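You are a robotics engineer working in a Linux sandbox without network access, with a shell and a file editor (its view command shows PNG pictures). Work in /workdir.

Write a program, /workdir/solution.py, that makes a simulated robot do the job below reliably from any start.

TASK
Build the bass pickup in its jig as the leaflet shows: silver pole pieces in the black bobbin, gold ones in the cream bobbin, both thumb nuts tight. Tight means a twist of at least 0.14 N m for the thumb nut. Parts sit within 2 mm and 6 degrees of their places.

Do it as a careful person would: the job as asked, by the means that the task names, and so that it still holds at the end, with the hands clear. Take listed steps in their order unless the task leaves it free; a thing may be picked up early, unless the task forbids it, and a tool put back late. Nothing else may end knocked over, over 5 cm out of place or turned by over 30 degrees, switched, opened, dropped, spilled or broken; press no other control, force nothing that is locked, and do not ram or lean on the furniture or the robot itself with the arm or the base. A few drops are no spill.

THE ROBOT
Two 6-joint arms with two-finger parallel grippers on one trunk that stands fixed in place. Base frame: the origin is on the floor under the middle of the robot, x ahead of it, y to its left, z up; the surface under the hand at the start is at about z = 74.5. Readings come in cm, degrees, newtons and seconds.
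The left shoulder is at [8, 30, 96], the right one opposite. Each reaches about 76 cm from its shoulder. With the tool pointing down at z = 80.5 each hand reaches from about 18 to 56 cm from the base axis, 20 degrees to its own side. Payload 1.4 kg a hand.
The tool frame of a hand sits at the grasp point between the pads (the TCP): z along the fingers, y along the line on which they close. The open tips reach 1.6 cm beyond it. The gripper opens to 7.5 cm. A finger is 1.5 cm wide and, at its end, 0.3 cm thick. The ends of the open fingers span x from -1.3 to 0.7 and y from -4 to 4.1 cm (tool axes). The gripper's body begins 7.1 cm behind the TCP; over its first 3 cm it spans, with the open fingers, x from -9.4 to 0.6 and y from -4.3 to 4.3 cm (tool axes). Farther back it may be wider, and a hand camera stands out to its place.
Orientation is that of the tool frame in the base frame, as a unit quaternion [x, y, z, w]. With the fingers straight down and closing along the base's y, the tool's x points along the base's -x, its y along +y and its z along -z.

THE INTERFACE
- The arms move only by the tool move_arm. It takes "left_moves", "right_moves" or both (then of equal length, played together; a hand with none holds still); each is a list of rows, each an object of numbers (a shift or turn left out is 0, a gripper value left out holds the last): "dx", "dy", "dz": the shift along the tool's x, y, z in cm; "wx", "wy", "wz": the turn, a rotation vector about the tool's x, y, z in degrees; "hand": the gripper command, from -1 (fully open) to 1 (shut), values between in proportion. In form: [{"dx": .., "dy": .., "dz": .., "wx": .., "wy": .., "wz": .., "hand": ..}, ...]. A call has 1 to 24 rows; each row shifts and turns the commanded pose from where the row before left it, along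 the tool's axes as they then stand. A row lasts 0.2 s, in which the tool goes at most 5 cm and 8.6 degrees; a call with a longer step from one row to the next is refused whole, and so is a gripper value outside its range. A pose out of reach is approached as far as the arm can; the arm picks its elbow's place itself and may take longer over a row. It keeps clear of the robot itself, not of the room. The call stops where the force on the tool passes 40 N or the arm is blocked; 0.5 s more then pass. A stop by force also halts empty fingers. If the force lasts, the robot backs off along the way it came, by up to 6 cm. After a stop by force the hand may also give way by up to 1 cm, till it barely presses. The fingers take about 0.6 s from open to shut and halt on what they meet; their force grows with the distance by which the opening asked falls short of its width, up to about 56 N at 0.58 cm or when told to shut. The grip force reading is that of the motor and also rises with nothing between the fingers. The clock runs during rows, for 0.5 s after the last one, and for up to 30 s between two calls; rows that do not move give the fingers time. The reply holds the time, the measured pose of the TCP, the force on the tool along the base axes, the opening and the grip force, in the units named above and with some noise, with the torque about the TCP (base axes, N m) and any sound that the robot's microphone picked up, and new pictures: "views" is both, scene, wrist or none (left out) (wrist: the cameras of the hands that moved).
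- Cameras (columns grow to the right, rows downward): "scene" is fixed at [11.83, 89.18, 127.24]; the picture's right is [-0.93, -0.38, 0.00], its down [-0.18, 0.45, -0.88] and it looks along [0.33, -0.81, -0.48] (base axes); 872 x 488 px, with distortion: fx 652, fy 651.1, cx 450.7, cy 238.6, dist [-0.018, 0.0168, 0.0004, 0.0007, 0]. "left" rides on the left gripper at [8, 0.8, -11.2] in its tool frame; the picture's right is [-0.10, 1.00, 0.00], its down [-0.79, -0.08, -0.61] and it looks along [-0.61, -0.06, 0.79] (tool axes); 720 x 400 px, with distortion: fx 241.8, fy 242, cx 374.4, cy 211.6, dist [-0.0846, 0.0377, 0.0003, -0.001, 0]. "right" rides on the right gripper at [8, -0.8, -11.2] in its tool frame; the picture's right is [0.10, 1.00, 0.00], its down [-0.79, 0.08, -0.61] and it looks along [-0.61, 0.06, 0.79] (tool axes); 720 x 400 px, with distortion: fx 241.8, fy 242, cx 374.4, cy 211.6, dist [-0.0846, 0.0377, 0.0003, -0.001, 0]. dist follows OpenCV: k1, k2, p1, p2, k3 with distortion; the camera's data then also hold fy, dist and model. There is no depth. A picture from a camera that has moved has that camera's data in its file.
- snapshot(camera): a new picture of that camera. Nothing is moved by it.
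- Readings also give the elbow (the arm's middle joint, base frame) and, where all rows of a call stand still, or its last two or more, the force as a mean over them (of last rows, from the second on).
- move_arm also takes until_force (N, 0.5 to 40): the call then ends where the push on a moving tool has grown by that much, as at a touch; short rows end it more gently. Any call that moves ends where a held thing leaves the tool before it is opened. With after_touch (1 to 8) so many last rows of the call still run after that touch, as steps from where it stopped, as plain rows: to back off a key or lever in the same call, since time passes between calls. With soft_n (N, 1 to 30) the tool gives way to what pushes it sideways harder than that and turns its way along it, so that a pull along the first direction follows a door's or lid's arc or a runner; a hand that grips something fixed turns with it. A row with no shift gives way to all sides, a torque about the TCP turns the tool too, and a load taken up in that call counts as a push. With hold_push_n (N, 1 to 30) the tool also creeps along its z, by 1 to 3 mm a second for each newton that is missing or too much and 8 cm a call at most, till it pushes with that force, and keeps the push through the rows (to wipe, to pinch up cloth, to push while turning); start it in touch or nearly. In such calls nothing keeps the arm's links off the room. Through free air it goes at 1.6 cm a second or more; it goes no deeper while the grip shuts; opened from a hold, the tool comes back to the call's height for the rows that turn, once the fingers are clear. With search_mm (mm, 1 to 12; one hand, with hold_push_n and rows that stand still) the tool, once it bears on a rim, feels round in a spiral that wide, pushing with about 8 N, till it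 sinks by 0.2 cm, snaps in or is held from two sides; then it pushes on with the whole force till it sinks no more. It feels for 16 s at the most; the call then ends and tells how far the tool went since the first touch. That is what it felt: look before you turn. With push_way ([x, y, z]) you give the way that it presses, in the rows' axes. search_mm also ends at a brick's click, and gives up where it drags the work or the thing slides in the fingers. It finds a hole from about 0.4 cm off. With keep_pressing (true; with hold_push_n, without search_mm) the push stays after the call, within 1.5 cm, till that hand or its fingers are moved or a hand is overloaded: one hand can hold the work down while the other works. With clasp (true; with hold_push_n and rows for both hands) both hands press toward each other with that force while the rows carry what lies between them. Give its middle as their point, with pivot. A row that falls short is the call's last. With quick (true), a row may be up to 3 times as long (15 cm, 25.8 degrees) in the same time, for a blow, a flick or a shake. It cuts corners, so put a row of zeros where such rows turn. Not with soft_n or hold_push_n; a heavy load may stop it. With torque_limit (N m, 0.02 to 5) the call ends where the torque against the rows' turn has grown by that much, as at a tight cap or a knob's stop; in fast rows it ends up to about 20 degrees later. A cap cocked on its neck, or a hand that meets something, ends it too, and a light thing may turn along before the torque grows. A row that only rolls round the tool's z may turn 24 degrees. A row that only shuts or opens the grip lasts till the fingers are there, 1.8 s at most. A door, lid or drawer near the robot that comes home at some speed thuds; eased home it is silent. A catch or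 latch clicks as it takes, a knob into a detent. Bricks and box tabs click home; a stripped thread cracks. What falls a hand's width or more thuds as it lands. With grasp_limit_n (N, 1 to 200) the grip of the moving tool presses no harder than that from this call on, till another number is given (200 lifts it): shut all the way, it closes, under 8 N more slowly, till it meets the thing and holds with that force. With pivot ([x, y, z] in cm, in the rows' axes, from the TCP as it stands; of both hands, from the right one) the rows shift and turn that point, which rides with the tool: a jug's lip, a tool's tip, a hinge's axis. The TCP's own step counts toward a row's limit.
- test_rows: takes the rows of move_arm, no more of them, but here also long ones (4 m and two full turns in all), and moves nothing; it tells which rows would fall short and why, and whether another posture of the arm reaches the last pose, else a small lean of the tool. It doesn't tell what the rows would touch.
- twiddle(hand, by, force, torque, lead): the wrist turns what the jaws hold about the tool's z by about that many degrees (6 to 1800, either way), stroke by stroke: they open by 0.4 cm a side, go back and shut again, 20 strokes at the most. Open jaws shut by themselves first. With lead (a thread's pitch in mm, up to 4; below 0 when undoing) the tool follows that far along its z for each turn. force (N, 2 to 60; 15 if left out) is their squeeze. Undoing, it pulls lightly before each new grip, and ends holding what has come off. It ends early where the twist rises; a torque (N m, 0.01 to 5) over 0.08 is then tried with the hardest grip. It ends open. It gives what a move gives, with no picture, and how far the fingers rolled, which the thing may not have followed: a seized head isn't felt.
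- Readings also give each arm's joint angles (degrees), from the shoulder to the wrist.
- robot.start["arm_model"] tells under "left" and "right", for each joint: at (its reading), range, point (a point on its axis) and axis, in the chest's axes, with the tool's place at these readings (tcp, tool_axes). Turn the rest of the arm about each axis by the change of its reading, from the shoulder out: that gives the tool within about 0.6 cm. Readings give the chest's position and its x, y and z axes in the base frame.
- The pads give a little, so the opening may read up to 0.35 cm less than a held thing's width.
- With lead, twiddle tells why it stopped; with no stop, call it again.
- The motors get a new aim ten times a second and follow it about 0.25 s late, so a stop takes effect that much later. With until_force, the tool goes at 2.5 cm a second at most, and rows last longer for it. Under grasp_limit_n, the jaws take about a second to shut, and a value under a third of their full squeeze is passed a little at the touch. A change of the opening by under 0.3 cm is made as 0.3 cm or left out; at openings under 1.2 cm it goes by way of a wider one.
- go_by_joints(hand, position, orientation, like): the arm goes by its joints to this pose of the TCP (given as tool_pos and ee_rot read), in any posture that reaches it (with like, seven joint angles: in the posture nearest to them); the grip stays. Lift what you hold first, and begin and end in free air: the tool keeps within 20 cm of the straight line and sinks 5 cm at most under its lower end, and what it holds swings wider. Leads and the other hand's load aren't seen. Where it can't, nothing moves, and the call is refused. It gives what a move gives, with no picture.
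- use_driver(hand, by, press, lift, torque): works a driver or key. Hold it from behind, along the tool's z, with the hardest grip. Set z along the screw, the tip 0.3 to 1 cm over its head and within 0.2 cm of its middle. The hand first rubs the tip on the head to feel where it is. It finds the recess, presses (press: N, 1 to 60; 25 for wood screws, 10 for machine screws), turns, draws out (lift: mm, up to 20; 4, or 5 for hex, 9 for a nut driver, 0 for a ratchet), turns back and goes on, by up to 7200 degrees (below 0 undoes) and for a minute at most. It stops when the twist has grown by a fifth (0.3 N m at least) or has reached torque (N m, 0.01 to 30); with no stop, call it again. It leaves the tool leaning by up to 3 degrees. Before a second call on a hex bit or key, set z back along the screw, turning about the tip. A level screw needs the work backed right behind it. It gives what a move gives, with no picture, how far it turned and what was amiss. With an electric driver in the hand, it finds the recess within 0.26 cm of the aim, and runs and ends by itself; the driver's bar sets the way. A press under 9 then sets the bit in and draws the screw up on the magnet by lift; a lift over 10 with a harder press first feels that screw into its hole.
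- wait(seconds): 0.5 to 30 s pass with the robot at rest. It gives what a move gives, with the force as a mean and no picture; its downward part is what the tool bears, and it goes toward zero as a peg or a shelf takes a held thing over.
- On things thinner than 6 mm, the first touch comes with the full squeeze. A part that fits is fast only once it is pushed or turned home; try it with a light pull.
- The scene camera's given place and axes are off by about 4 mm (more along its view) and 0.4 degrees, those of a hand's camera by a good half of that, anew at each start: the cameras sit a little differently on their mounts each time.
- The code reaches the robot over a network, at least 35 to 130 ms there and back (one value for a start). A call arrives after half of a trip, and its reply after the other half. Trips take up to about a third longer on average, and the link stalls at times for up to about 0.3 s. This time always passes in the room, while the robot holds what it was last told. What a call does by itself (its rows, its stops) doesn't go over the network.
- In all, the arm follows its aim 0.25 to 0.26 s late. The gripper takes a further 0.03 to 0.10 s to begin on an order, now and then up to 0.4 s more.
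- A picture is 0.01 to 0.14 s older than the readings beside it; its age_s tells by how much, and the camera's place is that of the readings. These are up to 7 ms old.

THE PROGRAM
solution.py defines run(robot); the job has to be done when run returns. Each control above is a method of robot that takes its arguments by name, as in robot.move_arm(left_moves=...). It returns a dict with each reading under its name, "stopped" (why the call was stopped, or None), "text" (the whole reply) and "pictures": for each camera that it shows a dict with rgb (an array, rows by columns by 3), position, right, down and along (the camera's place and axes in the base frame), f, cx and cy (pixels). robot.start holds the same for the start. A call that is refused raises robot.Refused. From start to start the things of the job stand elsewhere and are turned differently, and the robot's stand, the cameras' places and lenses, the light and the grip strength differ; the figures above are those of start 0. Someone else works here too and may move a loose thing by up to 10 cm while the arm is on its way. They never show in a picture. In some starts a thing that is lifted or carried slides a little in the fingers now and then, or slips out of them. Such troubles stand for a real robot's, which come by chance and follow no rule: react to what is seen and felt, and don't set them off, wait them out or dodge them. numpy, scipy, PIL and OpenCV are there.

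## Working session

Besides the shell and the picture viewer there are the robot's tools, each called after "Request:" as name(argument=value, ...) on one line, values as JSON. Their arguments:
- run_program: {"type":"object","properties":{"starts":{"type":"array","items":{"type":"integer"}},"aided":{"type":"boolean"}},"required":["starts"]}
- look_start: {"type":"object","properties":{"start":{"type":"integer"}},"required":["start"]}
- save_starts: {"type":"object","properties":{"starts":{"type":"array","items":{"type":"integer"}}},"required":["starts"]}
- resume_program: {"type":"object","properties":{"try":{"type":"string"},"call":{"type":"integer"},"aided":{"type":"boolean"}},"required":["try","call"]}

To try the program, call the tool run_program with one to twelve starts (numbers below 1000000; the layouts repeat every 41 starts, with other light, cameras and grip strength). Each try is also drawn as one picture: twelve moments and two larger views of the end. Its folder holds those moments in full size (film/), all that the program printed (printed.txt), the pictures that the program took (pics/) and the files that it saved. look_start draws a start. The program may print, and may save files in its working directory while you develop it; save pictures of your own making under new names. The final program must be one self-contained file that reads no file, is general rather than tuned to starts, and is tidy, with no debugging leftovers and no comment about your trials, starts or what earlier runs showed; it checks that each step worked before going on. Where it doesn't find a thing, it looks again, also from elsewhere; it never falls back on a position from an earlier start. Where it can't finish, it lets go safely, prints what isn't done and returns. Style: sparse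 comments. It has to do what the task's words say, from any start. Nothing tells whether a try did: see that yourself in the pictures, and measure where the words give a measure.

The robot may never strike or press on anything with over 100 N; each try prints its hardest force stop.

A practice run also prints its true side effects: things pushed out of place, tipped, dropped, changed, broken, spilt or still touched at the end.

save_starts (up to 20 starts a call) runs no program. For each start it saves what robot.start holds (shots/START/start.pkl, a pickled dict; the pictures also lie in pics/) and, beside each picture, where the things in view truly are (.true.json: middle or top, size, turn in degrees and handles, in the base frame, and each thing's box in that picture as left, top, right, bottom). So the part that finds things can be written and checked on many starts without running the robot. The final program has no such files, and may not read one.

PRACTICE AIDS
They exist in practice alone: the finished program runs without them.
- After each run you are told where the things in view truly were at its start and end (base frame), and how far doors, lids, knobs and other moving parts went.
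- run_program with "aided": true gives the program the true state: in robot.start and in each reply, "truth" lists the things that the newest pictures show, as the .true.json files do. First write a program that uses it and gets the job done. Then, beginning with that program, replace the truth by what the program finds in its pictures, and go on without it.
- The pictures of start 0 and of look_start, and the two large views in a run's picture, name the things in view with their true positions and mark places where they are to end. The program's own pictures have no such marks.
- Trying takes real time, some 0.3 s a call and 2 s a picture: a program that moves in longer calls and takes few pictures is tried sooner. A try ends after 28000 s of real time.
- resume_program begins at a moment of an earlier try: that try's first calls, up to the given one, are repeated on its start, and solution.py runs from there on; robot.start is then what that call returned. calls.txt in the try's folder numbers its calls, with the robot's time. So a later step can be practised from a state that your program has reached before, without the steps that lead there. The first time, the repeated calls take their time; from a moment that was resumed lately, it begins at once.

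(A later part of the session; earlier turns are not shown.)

```bash
cd /workdir/src; cat kin.py cam.py edges.py arm.py
```

```text
import math

import cv2
import numpy as np
from scipy.spatial.transform import Rotation

SIDE = {"left": 1.0, "right": -1.0}
UPPER, FORE, FORE_BEND = 26.4, math.hypot(24.5, 6.0), math.degrees(math.atan2(6.0, 24.5))
DOWN = np.diag([-1.0, 1.0, -1.0])
JOINT_LOW, JOINT_HIGH = np.array([-100, -80, 0, -86, -80, -115]), np.array([100, 114, 168, 86, 80, 115])
LONGEST = 50.9


def rot(v):
    return cv2.Rodrigues(np.radians(np.asarray(v, float)))[0]


def rotvec(R):
    return np.degrees(Rotation.from_matrix(R).as_rotvec())


def frame(R=None, p=(0, 0, 0)):
    T = np.eye(4)
    if R is not None:
        T[:3, :3] = R
    T[:3, 3] = p
    return T


def inv(T):
    return frame(T[:3, :3].T, -T[:3, :3].T @ T[:3, 3])


def tool(yaw=0.0, lean=0.0, side=0.0):
    """Tool axes: fingers down, leaned forward about y, sideways about x, then turned about the vertical."""
    return rot([0, 0, yaw]) @ rot([side, 0, 0]) @ rot([0, -lean, 0]) @ DOWN


def joints(hand, T):
    """Joint angles (yaw, shoulder, elbow, pitch, wag, roll) and the stretch of the arm."""
    R, p = T[..., :3, :3], T[..., :3, 3]
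    z = R[..., 2]
    w = p - 4.4 * R[..., 0] - 16.63 * z - [6.0, 30.0 * SIDE[hand], 96.0]
    a = np.arctan2(w[..., 1], w[..., 0])
    out = np.stack([np.cos(a), np.sin(a), 0 * a], -1)
    lat = np.stack([-np.sin(a), np.cos(a), 0 * a], -1)
    pitch = np.arctan2((z * out).sum(-1), -z[..., 2])
    wag = np.arcsin(np.clip((z * lat).sum(-1), -1, 1))
    r = np.hypot(w[..., 0], w[..., 1]) - 2.0 - 7.4 * np.sin(pitch)
    h = w[..., 2] + 7.4 * np.cos(pitch)
    d = np.hypot(r, h)
    dc = np.clip(d, 2.0, LONGEST + 0.2)
    bend = np.degrees(np.arccos((dc ** 2 - UPPER ** 2 - FORE ** 2) / (2 * UPPER * FORE)))
    shoulder = np.degrees(np.arctan2(r, h) - np.arccos((dc ** 2 + UPPER ** 2 - FORE ** 2) / (2 * UPPER * dc)))
    elbow = bend + FORE_BEND
    wrist = 180.0 - shoulder - elbow - np.degrees(pitch)
    fwd = out * np.cos(pitch)[..., None] + np.sin(pitch)[..., None] * [0, 0, 1.0]
    roll = np.arctan2(-(R[..., 1] * fwd).sum(-1), -(R[..., 0] * fwd).sum(-1))
    return np.stack([np.degrees(a), shoulder, elbow, wrist, np.degrees(wag), np.degrees(roll)], -1), d


def forward(hand, q, links=False):
    """The tool's pose at joint angles q."""
    a, shoulder, elbow, wrist, wag, roll = q
    T = frame(rot([0, 0, a]), (6.0, 30.0 * SIDE[hand], 96.0))
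    chain = [T]
    for p, w in (((2, 0, 0), (0, shoulder, 0)), ((0, 0, 26.4), (0, elbow - 90, 0)), ((24.5, 0, 6), (0, wrist - 90, 0)),
                 ((0, 0, -7.4), (wag, 0, 0)), ((0, 0, 0), (0, 0, roll))):
        T = T @ frame(rot(w), p)
        chain.append(T)
    T = T @ frame(DOWN, (-4.4, 0, -16.63))
    return (T, chain) if links else T
import cv2
from kin import *


class View:
    """A picture with its lens; T is the camera's pose in the frame that the caller works in."""

    def __init__(self, pic):
        self.rgb = pic["rgb"]
        self.img = cv2.GaussianBlur(self.rgb.astype(np.float32), (0, 0), 0.6)
        self.h, self.w = self.rgb.shape[:2]
        self.f = np.array([pic["f"], pic.get("fy", pic["f"])])
        self.c = np.array([pic["cx"], pic["cy"]])
        self.dist = np.array(pic.get("dist", np.zeros(5)), float)
        R = np.array([pic["right"], pic["down"], pic["along"]], float).T
        self.given = frame(Rotation.from_matrix(R).as_matrix(), pic["position"])
        self.T = self.given.copy()

    def pixels(self, Q):
        z = np.maximum(Q[..., 2], 0.3)
        x, y = np.clip(Q[..., 0] / z, -2.2, 2.2), np.clip(Q[..., 1] / z, -2.2, 2.2)
        k1, k2, p1, p2, k3 = self.dist
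        r2 = x * x + y * y
        g = 1 + r2 * (k1 + r2 * (k2 + r2 * k3))
        u = x * g + 2 * p1 * x * y + p2 * (r2 + 2 * x * x)
        v = y * g + p1 * (r2 + 2 * y * y) + 2 * p2 * x * y
        return np.where((Q[..., 2] > 0.3)[..., None], np.stack([u, v], -1) * self.f + self.c, -1e4)

    def project(self, P, T=None):
        T = self.T if T is None else T
        return self.pixels((np.asarray(P, float) - T[:3, 3]) @ T[:3, :3])

    def rays(self, uv):
        K = np.array([[self.f[0], 0, self.c[0]], [0, self.f[1], self.c[1]], [0, 0, 1]])
        stop = (cv2.TERM_CRITERIA_COUNT, 30, 0)
        n = cv2.undistortPointsIter(np.asarray(uv, float).reshape(-1, 1, 2), K, self.dist, None, None, stop)[:, 0]
        d = np.c_[n, np.ones(len(n))] @ self.T[:3, :3].T
        return d / np.linalg.norm(d, axis=1, keepdims=True)

    def on_plane(self, uv, z):
        d = self.rays(uv)
        return self.T[:3, 3] + d * ((z - self.T[2, 3]) / d[:, 2])[:, None]

    def sample(self, img, uv):
        uv = np.asarray(uv, np.float32)
        m = uv.reshape(-1, uv.shape[-2], 2) if uv.ndim > 2 else uv[None]
        out = cv2.remap(img, m[..., 0], m[..., 1], cv2.INTER_LINEAR, borderMode=cv2.BORDER_REPLICATE)
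        return out.reshape(uv.shape[:-1] + img.shape[2:])
from cam import *


def unit(v):
    v = np.asarray(v, float)
    return v / np.maximum(np.linalg.norm(v, axis=-1, keepdims=True), 1e-9)


def move(T, P):
    return np.asarray(P, float) @ T[:3, :3].T + T[:3, 3]


def placed(T, P):
    """The points P at each of the poses T."""
    return P @ np.swapaxes(T[..., :3, :3], -1, -2) + T[..., None, :3, 3]


def segment(a, b, out, step=0.4, margin=0.15):
    """Edge samples as rows of (point, tangent, outward direction)."""
    a, b = np.asarray(a, float), np.asarray(b, float)
    length = np.linalg.norm(b - a)
    n = max(2, int(length / step))
    m = min(margin / length, 0.3)
    P = a + np.linspace(m, 1 - m, n)[:, None] * (b - a)
    return np.stack([P, np.tile((b - a) / length, (n, 1)), np.tile(out, (n, 1))], 1)


def rectangle(x0, x1, y0, y1, z, sign=1.0, step=0.4):
    return np.concatenate([segment((x0, y0, z), (x0, y1, z), (-sign, 0, 0), step), segment((x1, y0, z), (x1, y1, z), (sign, 0, 0), step),
                           segment((x0, y0, z), (x1, y0, z), (0, -sign, 0), step), segment((x0, y1, z), (x1, y1, z), (0, sign, 0), step)])


def circle(centre, r, n=20, sign=1.0):
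    a = np.linspace(0, 2 * np.pi, n, endpoint=False)
    d = np.stack([np.cos(a), np.sin(a), 0 * a], 1)
    return np.stack([centre + r * d, d[:, [1, 0, 2]] * [-1, 1, 0], sign * d], 1)


def box_outline(eye, lo, hi, r=0.0, step=0.4):
    """The silhouette of a box whose edges are rounded by r."""
    ends = np.array([np.add(lo, r), np.subtract(hi, r)])
    out = []
    for k in range(3):
        i, j = (k + 1) % 3, (k + 2) % 3
        for si in (0, 1):
            for sj in (0, 1):
                if ((eye[i] - ends[si, i]) * (2 * si - 1) > 0) == ((eye[j] - ends[sj, j]) * (2 * sj - 1) > 0):
                    continue
                a, b, o = ends[0].copy(), ends[1].copy(), np.zeros(3)
                a[i] = b[i] = ends[si, i]
                a[j] = b[j] = ends[sj, j]
                o[i], o[j] = 2 * si - 1, 2 * sj - 1
                n = unit(np.cross(b - a, a - eye))
                n *= np.sign(n @ o)
                out.append(segment(a + r * n, b + r * n, n, step))
    return np.concatenate(out)


def hits_box(eye, P, lo, hi, upto=1.0):
    d = P - eye
    d = np.where(np.abs(d) < 1e-9, 1e-9, d)
    a, b = (np.asarray(lo) - eye) / d, (np.asarray(hi) - eye) / d
    near, far = np.minimum(a, b).max(-1), np.maximum(a, b).min(-1)
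    return (near < far) & (far > 0) & (near < upto)


def greenness(c):
    return (c[..., 1] - c[..., 0]) / (c[..., 1] + c[..., 0] + 12.0)


def is_felt(c):
    return (greenness(c) > 0.07) & (c[..., 1] > 0.88 * c[..., 2])


def is_wood(c):
    return (greenness(c) < 0.02) & (c[..., 0] > 1.2 * c[..., 2]) & (c[..., 0] > 45)


def felt_border(inner, outer):
    return is_felt(outer) & is_wood(inner)


def in_picture(view, E):
    uv = view.project(E[:, 0])
    t = view.project(E[:, 0] + 0.05 * E[:, 1]) - uv
    n = unit(t[:, ::-1] * [1, -1])
    n *= np.sign(((view.project(E[:, 0] + 0.05 * E[:, 2]) - uv) * n).sum(1))[:, None]
    ok = (uv > 4).all(1) & (uv < [view.w - 5, view.h - 5]).all(1) & (np.linalg.norm(t, axis=1) > 0.03)
    return uv, n, ok


def seek(view, uv, n, reach, gate=None, least=8.0):
    """Offsets along n to the strongest nearby edges, and their contrast."""
    s = np.arange(-reach - 2.5, reach + 2.51, 0.5)
    at = uv[:, None] + s[None, :, None] * n[:, None]
    side = 0.8 * n[:, None, ::-1] * [1, -1]
    prof = (view.sample(view.img, at) + view.sample(view.img, at + side) + view.sample(view.img, at - side)) / 3
    g = np.linalg.norm(prof[:, 6:-2] - prof[:, 2:-6], axis=2)
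    mid = g[:, 1:-1]
    score = mid * (mid >= g[:, :-2]) * (mid > g[:, 2:]) * (mid > least)
    if gate is not None:
        score = score * gate(prof[:, :-10], prof[:, 10:])
    k = np.argmax(np.sqrt(score) / (1 + (s[5:-5] / (0.7 * reach)) ** 2), 1)
    i = np.arange(len(k))
    a, b, c = g[i, k], g[i, k + 1], g[i, k + 2]
    return s[5:-5][k] + 0.25 * np.clip((a - c) / np.minimum(a - 2 * b + c, -1e-6), -1, 1), score[i, k]


def hole_border(inner, outer):
    return is_wood(outer) & (inner[..., 0] < 0.7 * outer[..., 0])
from board import *

# A finger's outline as its camera sees it (tool axes, y from the pad outward).
FINGER = np.array([(0.825, 1.664, -4.2), (0.74, 0.629, -1.481), (0.717, 0.16, 1.219), (0.602, -0.055, 1.29), (-0.379, -0.072, 1.24),
                   (-1.572, -0.094, -0.206), (-3.648, 0.045, -2.523)])
JOINT_AXES = (2, 1, 1, 1, 0, 2)
SMALLEST_STEP = np.array([0.03, 0.04, 0.06, 0.08, 0.1, 0.3])
FULL_OPENING = 7.5


def finger_edges(width):
    out = []
    for s in (1, -1):
        Y = (FINGER + [0, width / 2, 0]) * [1, s, 1]
        ways = [(0, s, 0)] * 2 + [(0.6, 0, 0.8)] + [(0, -s, 0)] * 3
        out += [segment(a, b, way, 0.25) for a, b, way in zip(Y, Y[1:], ways)]
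    return np.concatenate(out)


def finger_border(inner, outer):
    top = inner.max(-1)
    return (np.ptp(inner, axis=-1) < 0.3 * top + 8) & (top < 110) & (outer.sum(-1) > 1.25 * inner.sum(-1))


def gravity_torques(hand, q):
    T, chain = forward(hand, q, True)
    p = [link[:3, 3] for link in chain]
    masses = [((p[1] + p[2]) / 2, 1.3, 1), ((p[2] + p[3]) / 2, 1.0, 2), (p[4], 0.7, 3), (move(T, [-4.4, 0, -11]), 0.9, 5)]
    return np.array([sum(np.cross(c - p[j], [0, 0, -0.0981 * m]) @ chain[j][:3, JOINT_AXES[j]] for c, m, last in masses if j <= last)
                     for j in range(6)])


def twist(T, origin):
    """The turn and shift, in outer axes, that take origin to T."""
    return np.r_[rotvec(T[:3, :3] @ origin[:3, :3].T), T[:3, 3] - origin[:3, 3]]


class Arm:
    """One arm. A Kalman filter learns from the pictures where the hand truly is for given readings.

    Its state: base (6), joint zeros (6), joint sag (6), joint play (6), camera mount (6), passing joint errors (6), zoom.
    """

    def __init__(self, robot, hand, board):
        self.robot, self.hand, self.board = robot, hand, board
        self.q, self.slack = None, np.zeros(6)
        self.passing = np.array([0.12, 0.12, 0.15, 0.2, 0.25, 0.25])
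        self.x = np.r_[np.zeros(12), 0, 0.1, 0.1, 0.7, 0.7, 0, np.zeros(19)]
        self.P = np.diag(np.r_[0.2, 0.2, 0.5, 0.8, 0.8, 0.4, [2.5] * 6, 0, 0.1, 0.15, 0.5, 0.8, 0, 0.1, 0.03, 0.03, 0.05, 0.15, 0.15,
                               [0.4] * 3, [0.4] * 3, self.passing, 0.7] ** 2)
        self.take(robot.start)
        self.command, self.lag = None, np.array([0.3, 1.05, 0.5, 0.4, 0.5, 0.42])
        self.given_mount = inv(self.read) @ View(robot.start["pictures"][hand]).given
        self.mount, self.mount_spread = self.given_mount.copy(), np.diag([0.15, 0.15, 0.15, 0.45, 0.25, 0.5, 0.001]) ** 2

    def take(self, reply):
        self.reply, self.width = reply, reply[self.hand + "_grip_width"]
        s, a = SIDE[self.hand], reply[self.hand + "_joint angles"]
        q = np.array([-s * a[0], a[1], a[3], a[4], s * (a[5] - 90), s * a[6]])
        T, chain = forward(self.hand, q, True)
        J = np.radians([np.cross(link[:3, k], T[:3, 3] - link[:3, 3]) for link, k in zip(chain, JOINT_AXES)]).T
        q = q + J.T @ np.linalg.solve(J @ J.T + 0.04 * np.eye(3), reply[self.hand + "_tool_pos"] - T[:3, 3])
        self.read = forward(self.hand, q)
        if self.q is not None:
            self.slack = np.clip(self.slack + (q - self.q) / 0.25, -1, 1)
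            keep = np.ones(37)
            keep[30:36] = np.exp(-np.linalg.norm(q - self.q) / 40 - np.abs(q - self.q).clip(0, 1) / 8)
            self.x, self.P = self.x * keep, self.P * np.outer(keep, keep)
            self.P[30:36, 30:36] += np.diag(self.passing ** 2 * (1 - keep[30:36] ** 2))
        self.q = q

    def camera_at(self, q, x=None, torques=None):
        x = self.x if x is None else x
        torques = gravity_torques(self.hand, q) if torques is None else torques
        T = forward(self.hand, q + x[6:12] + x[12:18] * torques + x[18:24] * self.slack + x[30:36])
        return frame(rot(x[:3]), x[3:6]) @ inv(self.board) @ T @ self.given_mount @ frame(rot(x[24:27]), x[27:30])

    def tool_at(self, q):
        return self.camera_at(q) @ inv(self.mount)

    @property
    def pose(self):
        return self.tool_at(self.q)

    def reading_for(self, T):
        """The read pose at which the tool is truly at T."""
        read = self.board @ T
        for _ in range(4):
            read = read @ inv(self.tool_at(joints(self.hand, read)[0])) @ T
        return read

    def look(self, picture=None):
        """Takes a picture and learns the hand's place from the board in it."""
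        view = View(picture or self.robot.snapshot(camera=self.hand)["pictures"][self.hand])
        torques = gravity_torques(self.hand, self.q)
        view.T, view.f = self.camera_at(self.q), view.f * (1 + self.x[36] / 100)
        H = np.zeros((7, 37))
        H[:6] = np.stack([twist(self.camera_at(self.q, self.x + d, torques), view.T) for d in 0.01 * np.eye(37)], 1) / 0.01
        H[6, 36] = 1
        S = H @ self.P @ H.T + np.diag([0.03, 0.03, 0.03, 0.01, 0.01, 0.01, 0.01]) ** 2
        doubt = math.sqrt(np.trace(S[:3, :3])) * 4.2 + math.sqrt(np.trace(S[3:6, 3:6])) * 10
        change, spread, view.agree = fit_camera(view, S, max(2 * doubt, 10))
        view.spread, view.change = spread, change
        K = self.P @ H.T @ np.linalg.inv(S)
        self.x, self.P = self.x + K @ change, self.P - K @ (S - spread) @ K.T
        left = twist(view.T, self.camera_at(self.q))
        self.x = self.x + K @ np.r_[left, 0]
        if self.width > FULL_OPENING - 0.1:
            self.find_fingers(view)
        view.tool = view.T @ inv(self.mount)
        view.hands = [(view.tool, self.width)]
        return view

    def find_fingers(self, view):
        def measure(view, reach):
            E = finger_edges(self.width)
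            uv, n, ok = in_picture(view, E)
            off, contrast = seek(view, uv, n, reach, finger_border)
            ok &= contrast > 0
            return E[ok, 0], (uv + off[:, None] * n)[ok], n[ok]

        seen, zoom, view.T = view.T, view.f, self.mount
        _, spread, agree = fit_camera(view, self.mount_spread, 60 * math.sqrt(self.mount_spread[5, 5]), measure)
        if agree > 45:
            self.mount, self.mount_spread = view.T, spread + np.diag([0.01] * 6 + [0]) ** 2
        view.T, view.f = seen, zoom

    def play(self, commands, grip=None, **options):
        """Sends commanded poses (base frame) as rows. Gives the reason if the call was stopped."""
        rows, last = [], self.command
        for T in commands:
            d = twist(T, last)
            n = max(1, math.ceil(max(np.linalg.norm(d[:3]) / 8.3, np.linalg.norm(d[3:]) / 4.8)))
            for k in range(n):
                step = inv(shifted(last, d * k / n)) @ shifted(last, d * (k + 1) / n)
                rows.append(dict(zip(("dx", "dy", "dz", "wx", "wy", "wz"), np.r_[step[:3, 3], rotvec(step[:3, :3])].tolist())))
            last = T
        if grip is not None:
            rows[0]["hand"] = float(np.clip(1 - 2 * grip / FULL_OPENING, -1, 1))
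        for k in range(0, len(rows), 24):
            self.take(self.robot.move_arm(**{self.hand + "_moves": rows[k:k + 24]}, **options))
            if self.reply["stopped"]:
                stopped = self.reply["stopped"]
                self.sync()
                return stopped
        self.command = last
        return None

    def sync(self):
        """Makes the commanded pose known again."""
        self.command = self.read
        self.take(self.robot.go_by_joints(hand=self.hand, position=self.read[:3, 3].tolist(),
                                          orientation=Rotation.from_matrix(self.read[:3, :3]).as_quat().tolist()))

    def follow(self, path, free=True, **options):
        """Leads the joints through the readings in path, each commanded ahead by what its friction holds it back."""
        lead = np.clip((joints(self.hand, self.command)[0] - self.q) / self.lag, -1, 1)
        lead = np.where(np.abs(path[-1] - self.q) < SMALLEST_STEP, 0, lead)
        commands, last, start = [], self.q, self.q
        for q in path:
            lead, last = np.clip(lead + (q - last) / SMALLEST_STEP * 2 * (np.abs(np.array(path) - start).max(0) > SMALLEST_STEP), -1, 1), q
            commands.append(forward(self.hand, q + lead * self.lag))
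        stopped = self.play(commands, **options)
        if free and not stopped and np.abs(last - self.q).max() > 4:
            self.sync()
            return "the arm fell short"
        if free and not stopped and last[2] > 50:
            short = np.clip(last - self.q, -0.5, 0.5) * (np.abs(lead) > 0.99) * (np.abs(self.q - start) > 1.0)
            self.lag = np.clip(self.lag + 0.15 * short * lead, 0.1, 2.0)
        return stopped

    def joints_for(self, T):
        return np.clip(joints(self.hand, self.reading_for(T))[0], JOINT_LOW - 1, JOINT_HIGH + 1)

    def line(self, T, step=1.5, **options):
        start = self.pose
        d = twist(T, start)
        n = max(1, math.ceil(max(np.linalg.norm(d[:3]) / (4 * step), np.linalg.norm(d[3:]) / step)))
        return self.follow([self.joints_for(shifted(start, d * k / n)) for k in range(1, n + 1)], **options)

    def nudge(self, shift, point=(0, 0, 0), **options):
        """Shifts a point of the tool by a little, with as few joints as will do."""
        here = move(self.pose, point)
        J = np.stack([move(self.tool_at(self.q + np.eye(6)[j] * 0.1), point) - here for j in (0, 1, 3)], 1) / 0.1
        q = self.q.copy()
        q[[0, 1, 3]] += np.linalg.solve(J, shift)
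        return self.follow([q], **options)

    def settle(self, goal, point=(0, 0, 0), tolerance=(0.04, 0.04, 0.15), tries=6):
        for _ in range(tries):
            miss = goal - move(self.pose, point)
            if (np.abs(miss) < tolerance).all():
                return True
            miss[2] *= abs(miss[2]) > tolerance[2]
            self.nudge(miss, point)
        return False

    def grip(self, width, force=200):
        return self.play([self.command], width, grasp_limit_n=force)
```

```bash
cd /workdir/src; cat board.py shapes.py
```

```text
from edges import *

# The work frame lies on the felt in the middle of the board, with x toward the leaflet.
FELT_HEIGHT, TABLE, PLATE = 75.4, -0.9, 2.3
BOARD = ((-13.5, -31.0, TABLE), (13.5, 31.0, 0.0))
RACKS = [((-7.5, 11.5, 0.0), (-4.5, 28.5, 0.8)), ((-7.5, -29.1, 0.0), (-4.5, -11.5, 0.8))]
JIG, JIG_RIM = ((-4.41, -8.52, 0.0), (4.41, 8.52, 2.05)), ((-4.02, -8.03, 1.6), (4.02, 8.03, PLATE))
FLAT_EDGES = np.concatenate([rectangle(-13.09, 13.09, -30.58, 30.58, 0.0, -1, 0.6), rectangle(-13.02, -11.19, -7.5, 7.5, 0.0)])
RACK_HOLES = np.concatenate([circle((-6.0, s * (14 + 4.2 * k), 0.8), 0.516, 10) for s in (1, -1) for k in range(4)])


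def board_edges(view, reach):
    """Points of the board's model, and the places and normals of their edges in the picture."""
    eye = view.T[:3, 3]
    E = np.concatenate([FLAT_EDGES, box_outline(eye, *RACKS[0]), box_outline(eye, *RACKS[1]), box_outline(eye, *JIG, 0.28, 0.25),
                        box_outline(eye, *JIG_RIM, 0.0, 0.25)])
    beyond = E[:, 0] + 0.15 * E[:, 2]
    E = E[~np.any([hits_box(eye, beyond, lo, hi, 5) for lo, hi in RACKS + [JIG, JIG_RIM]], 0)]
    found = []
    for edges, gate in [(E, felt_border)] + [(RACK_HOLES, hole_border)] * (reach < 5):
        uv, n, ok = in_picture(view, edges)
        if ok.any():
            off, contrast = seek(view, uv[ok], n[ok], reach, gate)
            found.append(np.c_[edges[ok, 0], uv[ok] + off[:, None] * n[ok], n[ok]][contrast > 0])
    found = np.concatenate(found) if found else np.zeros((0, 7))
    return found[:, :3], found[:, 3:5], found[:, 5:]


def shifted(T, x):
    return frame(rot(x[:3]) @ T[:3, :3], T[:3, 3] + x[3:6])


def fit_camera(view, spread, reach, measure=board_edges):
    """Moves the view onto the measured edges. Gives the change (turn, shift, zoom), its covariance and the edges that agree."""
    start, zoom, prior = view.T, view.f, np.linalg.inv(spread)
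    x, H, agree = np.zeros(7), prior, 0

    def place(x):
        view.T, view.f = shifted(start, x), zoom * (1 + x[6] / 100)

    reaches = [r for r in (45, 32, 22, 15, 10, 7, 4.5) if r < 1.4 * reach] + [3, 2]
    for r in reaches:
        P, q, n = measure(view, r)
        if len(P) < 8:
            continue

        def misses(x):
            place(x)
            return ((view.project(P) - q) * n).sum(1)

        for scale in (0.5, 0.3, 0.2, 0.2):
            e = misses(x)
            J = np.stack([misses(x + d) - e for d in 0.01 * np.eye(7)], 1) / 0.01
            w = 1 / (1 + (e / (scale * r)) ** 2) / max(1.0, r / 2)
            H = J.T @ (J * w[:, None]) + prior
            x = x - np.linalg.solve(H, J.T @ (w * e) + prior @ x)
        agree = int((np.abs(misses(x)) < 0.6).sum())
    return x, np.linalg.inv(H), agree


def find_board(view):
    """The work frame in the base frame, from the green felt in a picture; None if it is not there."""
    gx, gy = np.meshgrid(np.arange(-5.0, 115.0, 0.5), np.arange(-95.0, 95.0, 0.5))
    uv = view.project(np.stack([gx, gy, 0 * gx + FELT_HEIGHT], -1), view.given)
    c = view.sample(view.img, uv)
    seen = (uv > 0).all(-1) & (uv < [view.w, view.h]).all(-1)
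    felt, wood = np.float32(is_felt(c) & seen), np.float32(is_wood(c) & seen)
    kx, ky = np.meshgrid(np.arange(-37.0, 37.1, 0.5), np.arange(-37.0, 37.1, 0.5))
    best = (0.0,)

    def share(mask, region):
        return cv2.filter2D(mask, -1, np.float32(region / region.sum()), borderType=cv2.BORDER_CONSTANT)

    for yaw in range(-90, 90, 3):
        a = math.radians(yaw)
        d = np.maximum(np.abs(kx * math.cos(a) + ky * math.sin(a)) - 13.1, np.abs(ky * math.cos(a) - kx * math.sin(a)) - 30.6)
        score = share(felt, d < 0) * share(wood, (d > 0) & (d < 3)) ** 2 * (np.hypot(gx, gy) < 85)
        k = np.argmax(score)
        best = max(best, (score.flat[k], yaw, gx.flat[k], gy.flat[k]))
    if best[0] < 0.08:
        return None
    fits, zoom = [], view.f
    for yaw in (best[1], best[1] + 180):
        view.T, view.f = inv(frame(rot([0, 0, yaw]), (*best[2:], FELT_HEIGHT))) @ view.given, zoom
        agree = fit_camera(view, np.diag([1, 1, 3, 3, 3, 1, 0.3]) ** 2, 30)[2]
        fits.append((agree, view.T, view.f))
    agree, view.T, view.f = max(fits, key=lambda fit: fit[0])
    B = view.given @ inv(view.T)
    return frame(rot([0, 0, rotvec(B[:3, :3])[2]]), (*B[:2, 3], FELT_HEIGHT)) if agree > 120 else None
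from arm import *
from scipy.spatial import ConvexHull


def lattice(*axes):
    return np.stack(np.meshgrid(*axes, indexing="ij"), -1).reshape(-1, len(axes))


class Prism:
    """An upright prism with a rounded rectangle for its section."""

    def __init__(self, hx, hy, r, z0, z1, bevel=0.0, step=0.3):
        self.core, self.r, self.z0, self.z1, self.bevel = np.array([hx - r, hy - r]), r, z0, z1, bevel
        P, N, n = [], [], max(2, round(r * 1.57 / min(step, 0.45 * r)))
        corners = self.core * [(1, 1), (-1, 1), (-1, -1), (1, -1), (1, 1)]
        for k in range(4):
            for a in np.pi / 2 * (k + (np.arange(n) + 0.5) / n):
                N.append((math.cos(a), math.sin(a)))
                P.append(corners[k])
            m = round(np.linalg.norm(corners[k + 1] - corners[k]) / step)
            for t in (np.arange(m) + 0.5) / max(m, 1):
                N.append((-math.sin(np.pi / 2 * k), math.cos(np.pi / 2 * k)))
                P.append(corners[k] + t * (corners[k + 1] - corners[k]))
        self.normal = np.c_[N, np.zeros(len(N))]
        self.rim = np.c_[P, np.zeros(len(N))] + r * self.normal
        self.points = np.concatenate([self.rim + [0, 0, z0], self.rim + [0, 0, z1]])

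    def across(self, P):
        d = np.abs(P[..., :2]) - self.core
        return np.linalg.norm(np.maximum(d, 0), axis=-1) + np.minimum(d.max(-1), 0) - self.r

    def distance(self, P):
        a, b = self.across(P), np.maximum(self.z0 - P[..., 2], P[..., 2] - self.z1)
        return np.hypot(np.maximum(a, 0), np.maximum(b, 0)) + np.minimum(np.maximum(a, b), 0)

    def outline(self, eye, creases=False):
        """The silhouette, and with creases the rim between the side and the end that faces the eye."""
        facing = ((eye - self.rim) * self.normal).sum(1) > 0
        along = self.normal[:, [1, 0, 2]] * [-1, 1, 0]
        out = []
        for z, s in ((self.z0, -1), (self.z1, 1)):
            rim, slant = self.rim + [0, 0, z], unit(self.normal + [0, 0, s])
            grazing = unit(np.cross(along, eye - rim))
            grazing *= np.sign((grazing * slant).sum(1))[:, None]
            core = rim - self.bevel * (self.normal + [0, 0, s])
            on = facing != ((eye[2] - z) * s > 0)
            out.append(np.stack([core + self.bevel * grazing, along, slant], 1)[on])
            if creases and unit(eye - [0, 0, z])[2] * s > 0.25:
                out.append(np.stack([core + self.bevel * self.normal, along, self.normal], 1)[facing & ~on])
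        if self.z1 - self.z0 > 0.5:
            for corner in np.unique(self.core * [(1, 1), (-1, 1), (-1, -1), (1, -1)], axis=0):
                d = eye[:2] - corner
                for s in (1, -1):
                    a = math.atan2(d[1], d[0]) + s * math.acos(self.r / max(np.linalg.norm(d), self.r))
                    n = np.array([math.cos(a), math.sin(a)])
                    if (n * corner >= 0).all():
                        p = corner + self.r * n
                        out.append(segment((*p, self.z0), (*p, self.z1), (*n, 0), 0.2))
        return np.concatenate(out)

    def skin(self, step):
        """Points of the surface, each with its outward normal times its share of the area."""
        half, height = self.core + self.r, self.z1 - self.z0
        n = np.maximum(np.round(2 * half / step), 3)
        cap = lattice(*((np.arange(k) + 0.5) / k * 2 * h - h for k, h in zip(n, half)))
        cap = cap[self.across(cap) < 0]
        area = (4 * half.prod() - (4 - np.pi) * self.r ** 2) / len(cap)
        rows = [(*p, z, 0, 0, s * area) for p in cap for z, s in ((self.z0, -1), (self.z1, 1))]
        gap = np.linalg.norm(np.roll(self.rim, 1, 0) - np.roll(self.rim, -1, 0), axis=1) / 2
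        along, levels = np.cumsum(gap), max(1, round(height / step))
        count = max(8, round(along[-1] / step))
        for level in range(levels):
            for k in np.searchsorted(along, (np.arange(count) + 0.25 + level % 2 / 2) / count * along[-1]):
                rows.append((*self.rim[k, :2], self.z0 + (level + 0.5) / levels * height, *self.normal[k] * along[-1] * height / count / levels))
        return np.array(rows)

    def hides(self, eye, P):
        d = unit(eye - P)
        dz = np.where(np.abs(d[:, 2]) < 1e-6, 1e-6, d[:, 2])
        t = np.sort(np.clip((np.array([self.z0 + 0.01, self.z1 - 0.01]) - P[:, 2:]) / dz[:, None], 0, 2 * (self.core.max() + self.r) + 1), 1)
        steps = t[:, :1] + (t[:, 1:] - t[:, :1]) * np.linspace(0, 1, 8)
        return (t[:, 1] > t[:, 0]) & (self.across(P[:, None] + steps[..., None] * d[:, None]).min(1) < -0.02)


class Shape:
    def __init__(self, name, solids, holes=(), creases=False):
        self.name, self.solids = name, solids
        self.holes = [(circle(c, r, 12, -1), np.sign(side)) for c, r, side in holes]
        self.creases = creases
        self.points = np.concatenate([s.points for s in solids])
        self.size = np.ptp(self.points, axis=0)
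        self.radius = np.linalg.norm(self.points, axis=1).max()
        skin = np.concatenate([s.skin(0.3 + 0.08 * self.radius) for s in solids])
        self.skin = skin[np.min([s.distance(skin[:, :3] + 0.05 * unit(skin[:, 3:])) for s in solids], 0) > 0]

    def distance(self, P):
        return np.min([s.distance(P) for s in self.solids], 0)

    def edges(self, eye):
        """The edges that an eye at this place sees."""
        E = [s.outline(eye, self.creases and k == 0) for k, s in enumerate(self.solids)]
        E += [h for h, side in self.holes if unit(eye - h[0, 0])[2] * side > 0.25]
        E = np.concatenate(E)
        if len(self.solids) > 1:
            E = E[~np.any([s.hides(eye, E[:, 0]) for s in self.solids], 0)]
        return E


HOLE_ROW, ROW, STUD = (-2.85, -0.95, 0.95, 2.85), 1.19, 6.05
POLE = Shape("pole", [Prism(0.46, 0.46, 0.46, -1.1, 1.1, 0.14)], creases=True)
NUT = Shape("nut", [Prism(1.06, 1.06, 1.06, 0.51, 1.5, 0.04), Prism(0.48, 0.48, 0.48, -1.24, 0.51), Prism(0.72, 0.72, 0.72, -1.49, -1.24)],
            [((0, 0, -1.49), 0.2, -1)], creases=True)
BOBBIN = Shape("bobbin", [Prism(1.11, 4.41, 0.63, -0.67, 0.67)], [((0, y, 0.67 * s), 0.49, s) for y in HOLE_ROW for s in (1, -1)], creases=True)
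COVER = Shape("cover", [Prism(2.7, 4.88, 0.2, -1.0, 1.08, 0.05), Prism(0.9, 6.9, 0.22, -1.0, -0.74)],
              [((x, y, 1.08), 0.51, 1) for y in HOLE_ROW for x in (ROW, -ROW)] + [((0, y, -0.74), 0.26, 1) for y in (STUD, -STUD)])


def hull_planes(points):
    return np.unique(ConvexHull(points).equations.round(4), axis=0)


FINGER_SOLID = np.array([(x, y, z) for x, t, z in ((0.65, 0.3, 1.6), (-0.6, 0.3, 1.6), (-1.9, 0.4, 0), (0.7, 1.7, -4.2), (0.7, 2.7, -6.5),
                                                    (-3.9, 0.6, -2.3), (-9.4, 1.5, -5.5), (-9.4, 2.7, -7)) for y in (0, t)])
FINGER_PLANES = hull_planes(np.r_[FINGER, FINGER[3:] + [0, 0.25, 0], [(0.8, 2.8, -6.5), (0.8, 0.3, -6.5), (-9, 0.3, -6.5)]])
BODY_PLANES = hull_planes([(x, y, z) for x in (-9.4, 0.8) for y in (-6.6, 6.6) for z in (-6.0, -10.0)])


def behind(planes, eye, P, grow=0.0):
    """Whether the convex solid lies between the eye and each point."""
    a, b = planes[:, :3] @ eye + planes[:, 3] - grow, P @ planes[:, :3].T + planes[:, 3] - grow
    t = a / np.where(np.abs(a - b) < 1e-9, 1e-9, a - b)
    near, far = np.where(a > b, t, 0).max(1), np.where(a < b, t, 1).min(1)
    return (np.maximum(near, 0) < np.minimum(far, 1)) & ~((a > 0) & (b > 0)).any(1)


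def behind_hand(tool_pose, width, eye, P, grow=0.08):
    back = inv(tool_pose)
    eye, P = move(back, eye), move(back, P)
    hidden = behind(BODY_PLANES, eye, P)
    for s in (1, -1):
        hidden |= behind(FINGER_PLANES, eye * [1, s, 1] - [0, width / 2, 0], P * [1, s, 1] - [0, width / 2, 0], grow)
    return hidden


def visible_edges(shape, T, view, others=()):
    eye = view.T[:3, 3]
    E = shape.edges(move(inv(T), eye))
    W = np.stack([move(T, E[:, 0]), E[:, 1] @ T[:3, :3].T, E[:, 2] @ T[:3, :3].T], 1)
    uv, n, ok = in_picture(view, W)
    for tool_pose, width in view.hands:
        ok &= ~behind_hand(tool_pose, width, eye, W[:, 0])
    for lo, hi in RACKS + [BOARD, JIG]:
        ok &= ~hits_box(eye, W[:, 0] + [0, 0, 0.1], lo, hi)
    for other, at in others:
        back = inv(at)
        for solid in other.solids:
            ok &= ~solid.hides(move(back, eye), move(back, W[:, 0]))
    return E[ok, 0], uv[ok], n[ok]


def edge_scores(shape, poses, views, others=()):
    """How well each pose lies on edges in the views; the first pose decides which edges are in sight."""
    total = np.zeros(len(poses))
    for view in views:
        P, _, n = visible_edges(shape, poses[0], view, others)
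        if len(P):
            every = slice(None, None, 1 + len(P) // 120)
            uv, n = view.project(np.float32(placed(poses, P[every]))), 1.3 * n[every]
            step = np.linalg.norm(view.sample(view.img, uv + n) - view.sample(view.img, uv - n), axis=-1)
            total += (step / (step + 15)).mean(1) * len(P)
    return total


def fit_part(shape, T, spread, views, reach, others=()):
    """Moves a part's pose onto its edges in the views. Gives the pose, its covariance and the share of edges found.

    The spread is over turns and shifts along the outer axes; reach is how far off the pose may be, in cm.
    """
    prior, x, share = np.linalg.inv(spread), np.zeros(6), 0.0
    H = prior
    for r in [r for r in (1.0, 0.65, 0.42, 0.28, 0.18) if r < 1.25 * reach] + [0.12, 0.1]:
        found, total = [], 0
        for view in views:
            P, uv, n = visible_edges(shape, shifted(T, x), view, others)
            if len(P):
                pixels = max(1.5, r * view.f[0] / np.linalg.norm(T[:3, 3] - view.T[:3, 3]))
                off, contrast = seek(view, uv, n, pixels, least=5.0)
                on = contrast > 0
                found.append((view, P[on], (uv + off[:, None] * n)[on], n[on], contrast[on] / (contrast[on] + 10), pixels))
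                total += len(P)
        if sum(len(f[1]) for f in found) < 6:
            return shifted(T, x), spread, 0.0

        def misses(x):
            at = shifted(T, x)
            return np.concatenate([((view.project(move(at, P)) - q) * n).sum(1) for view, P, q, n, _, _ in found])

        trust = np.concatenate([f[4] for f in found])
        pixels = np.concatenate([np.full(len(f[1]), f[5]) for f in found])
        for scale in (0.6, 0.35, 0.25):
            e = misses(x)
            J = np.stack([misses(x + d) - e for d in 0.002 * np.eye(6)], 1) / 0.002
            w = trust / (1 + (e / (scale * pixels)) ** 2) / np.maximum(1.0, pixels / 2)
            H = J.T @ (J * w[:, None]) + prior
            x = x - np.linalg.solve(H, J.T @ (w * e) + prior @ x)
        share = (trust * np.exp(-(misses(x) / 0.7) ** 2)).sum() / total
    return shifted(T, x), np.linalg.inv(H), share
```

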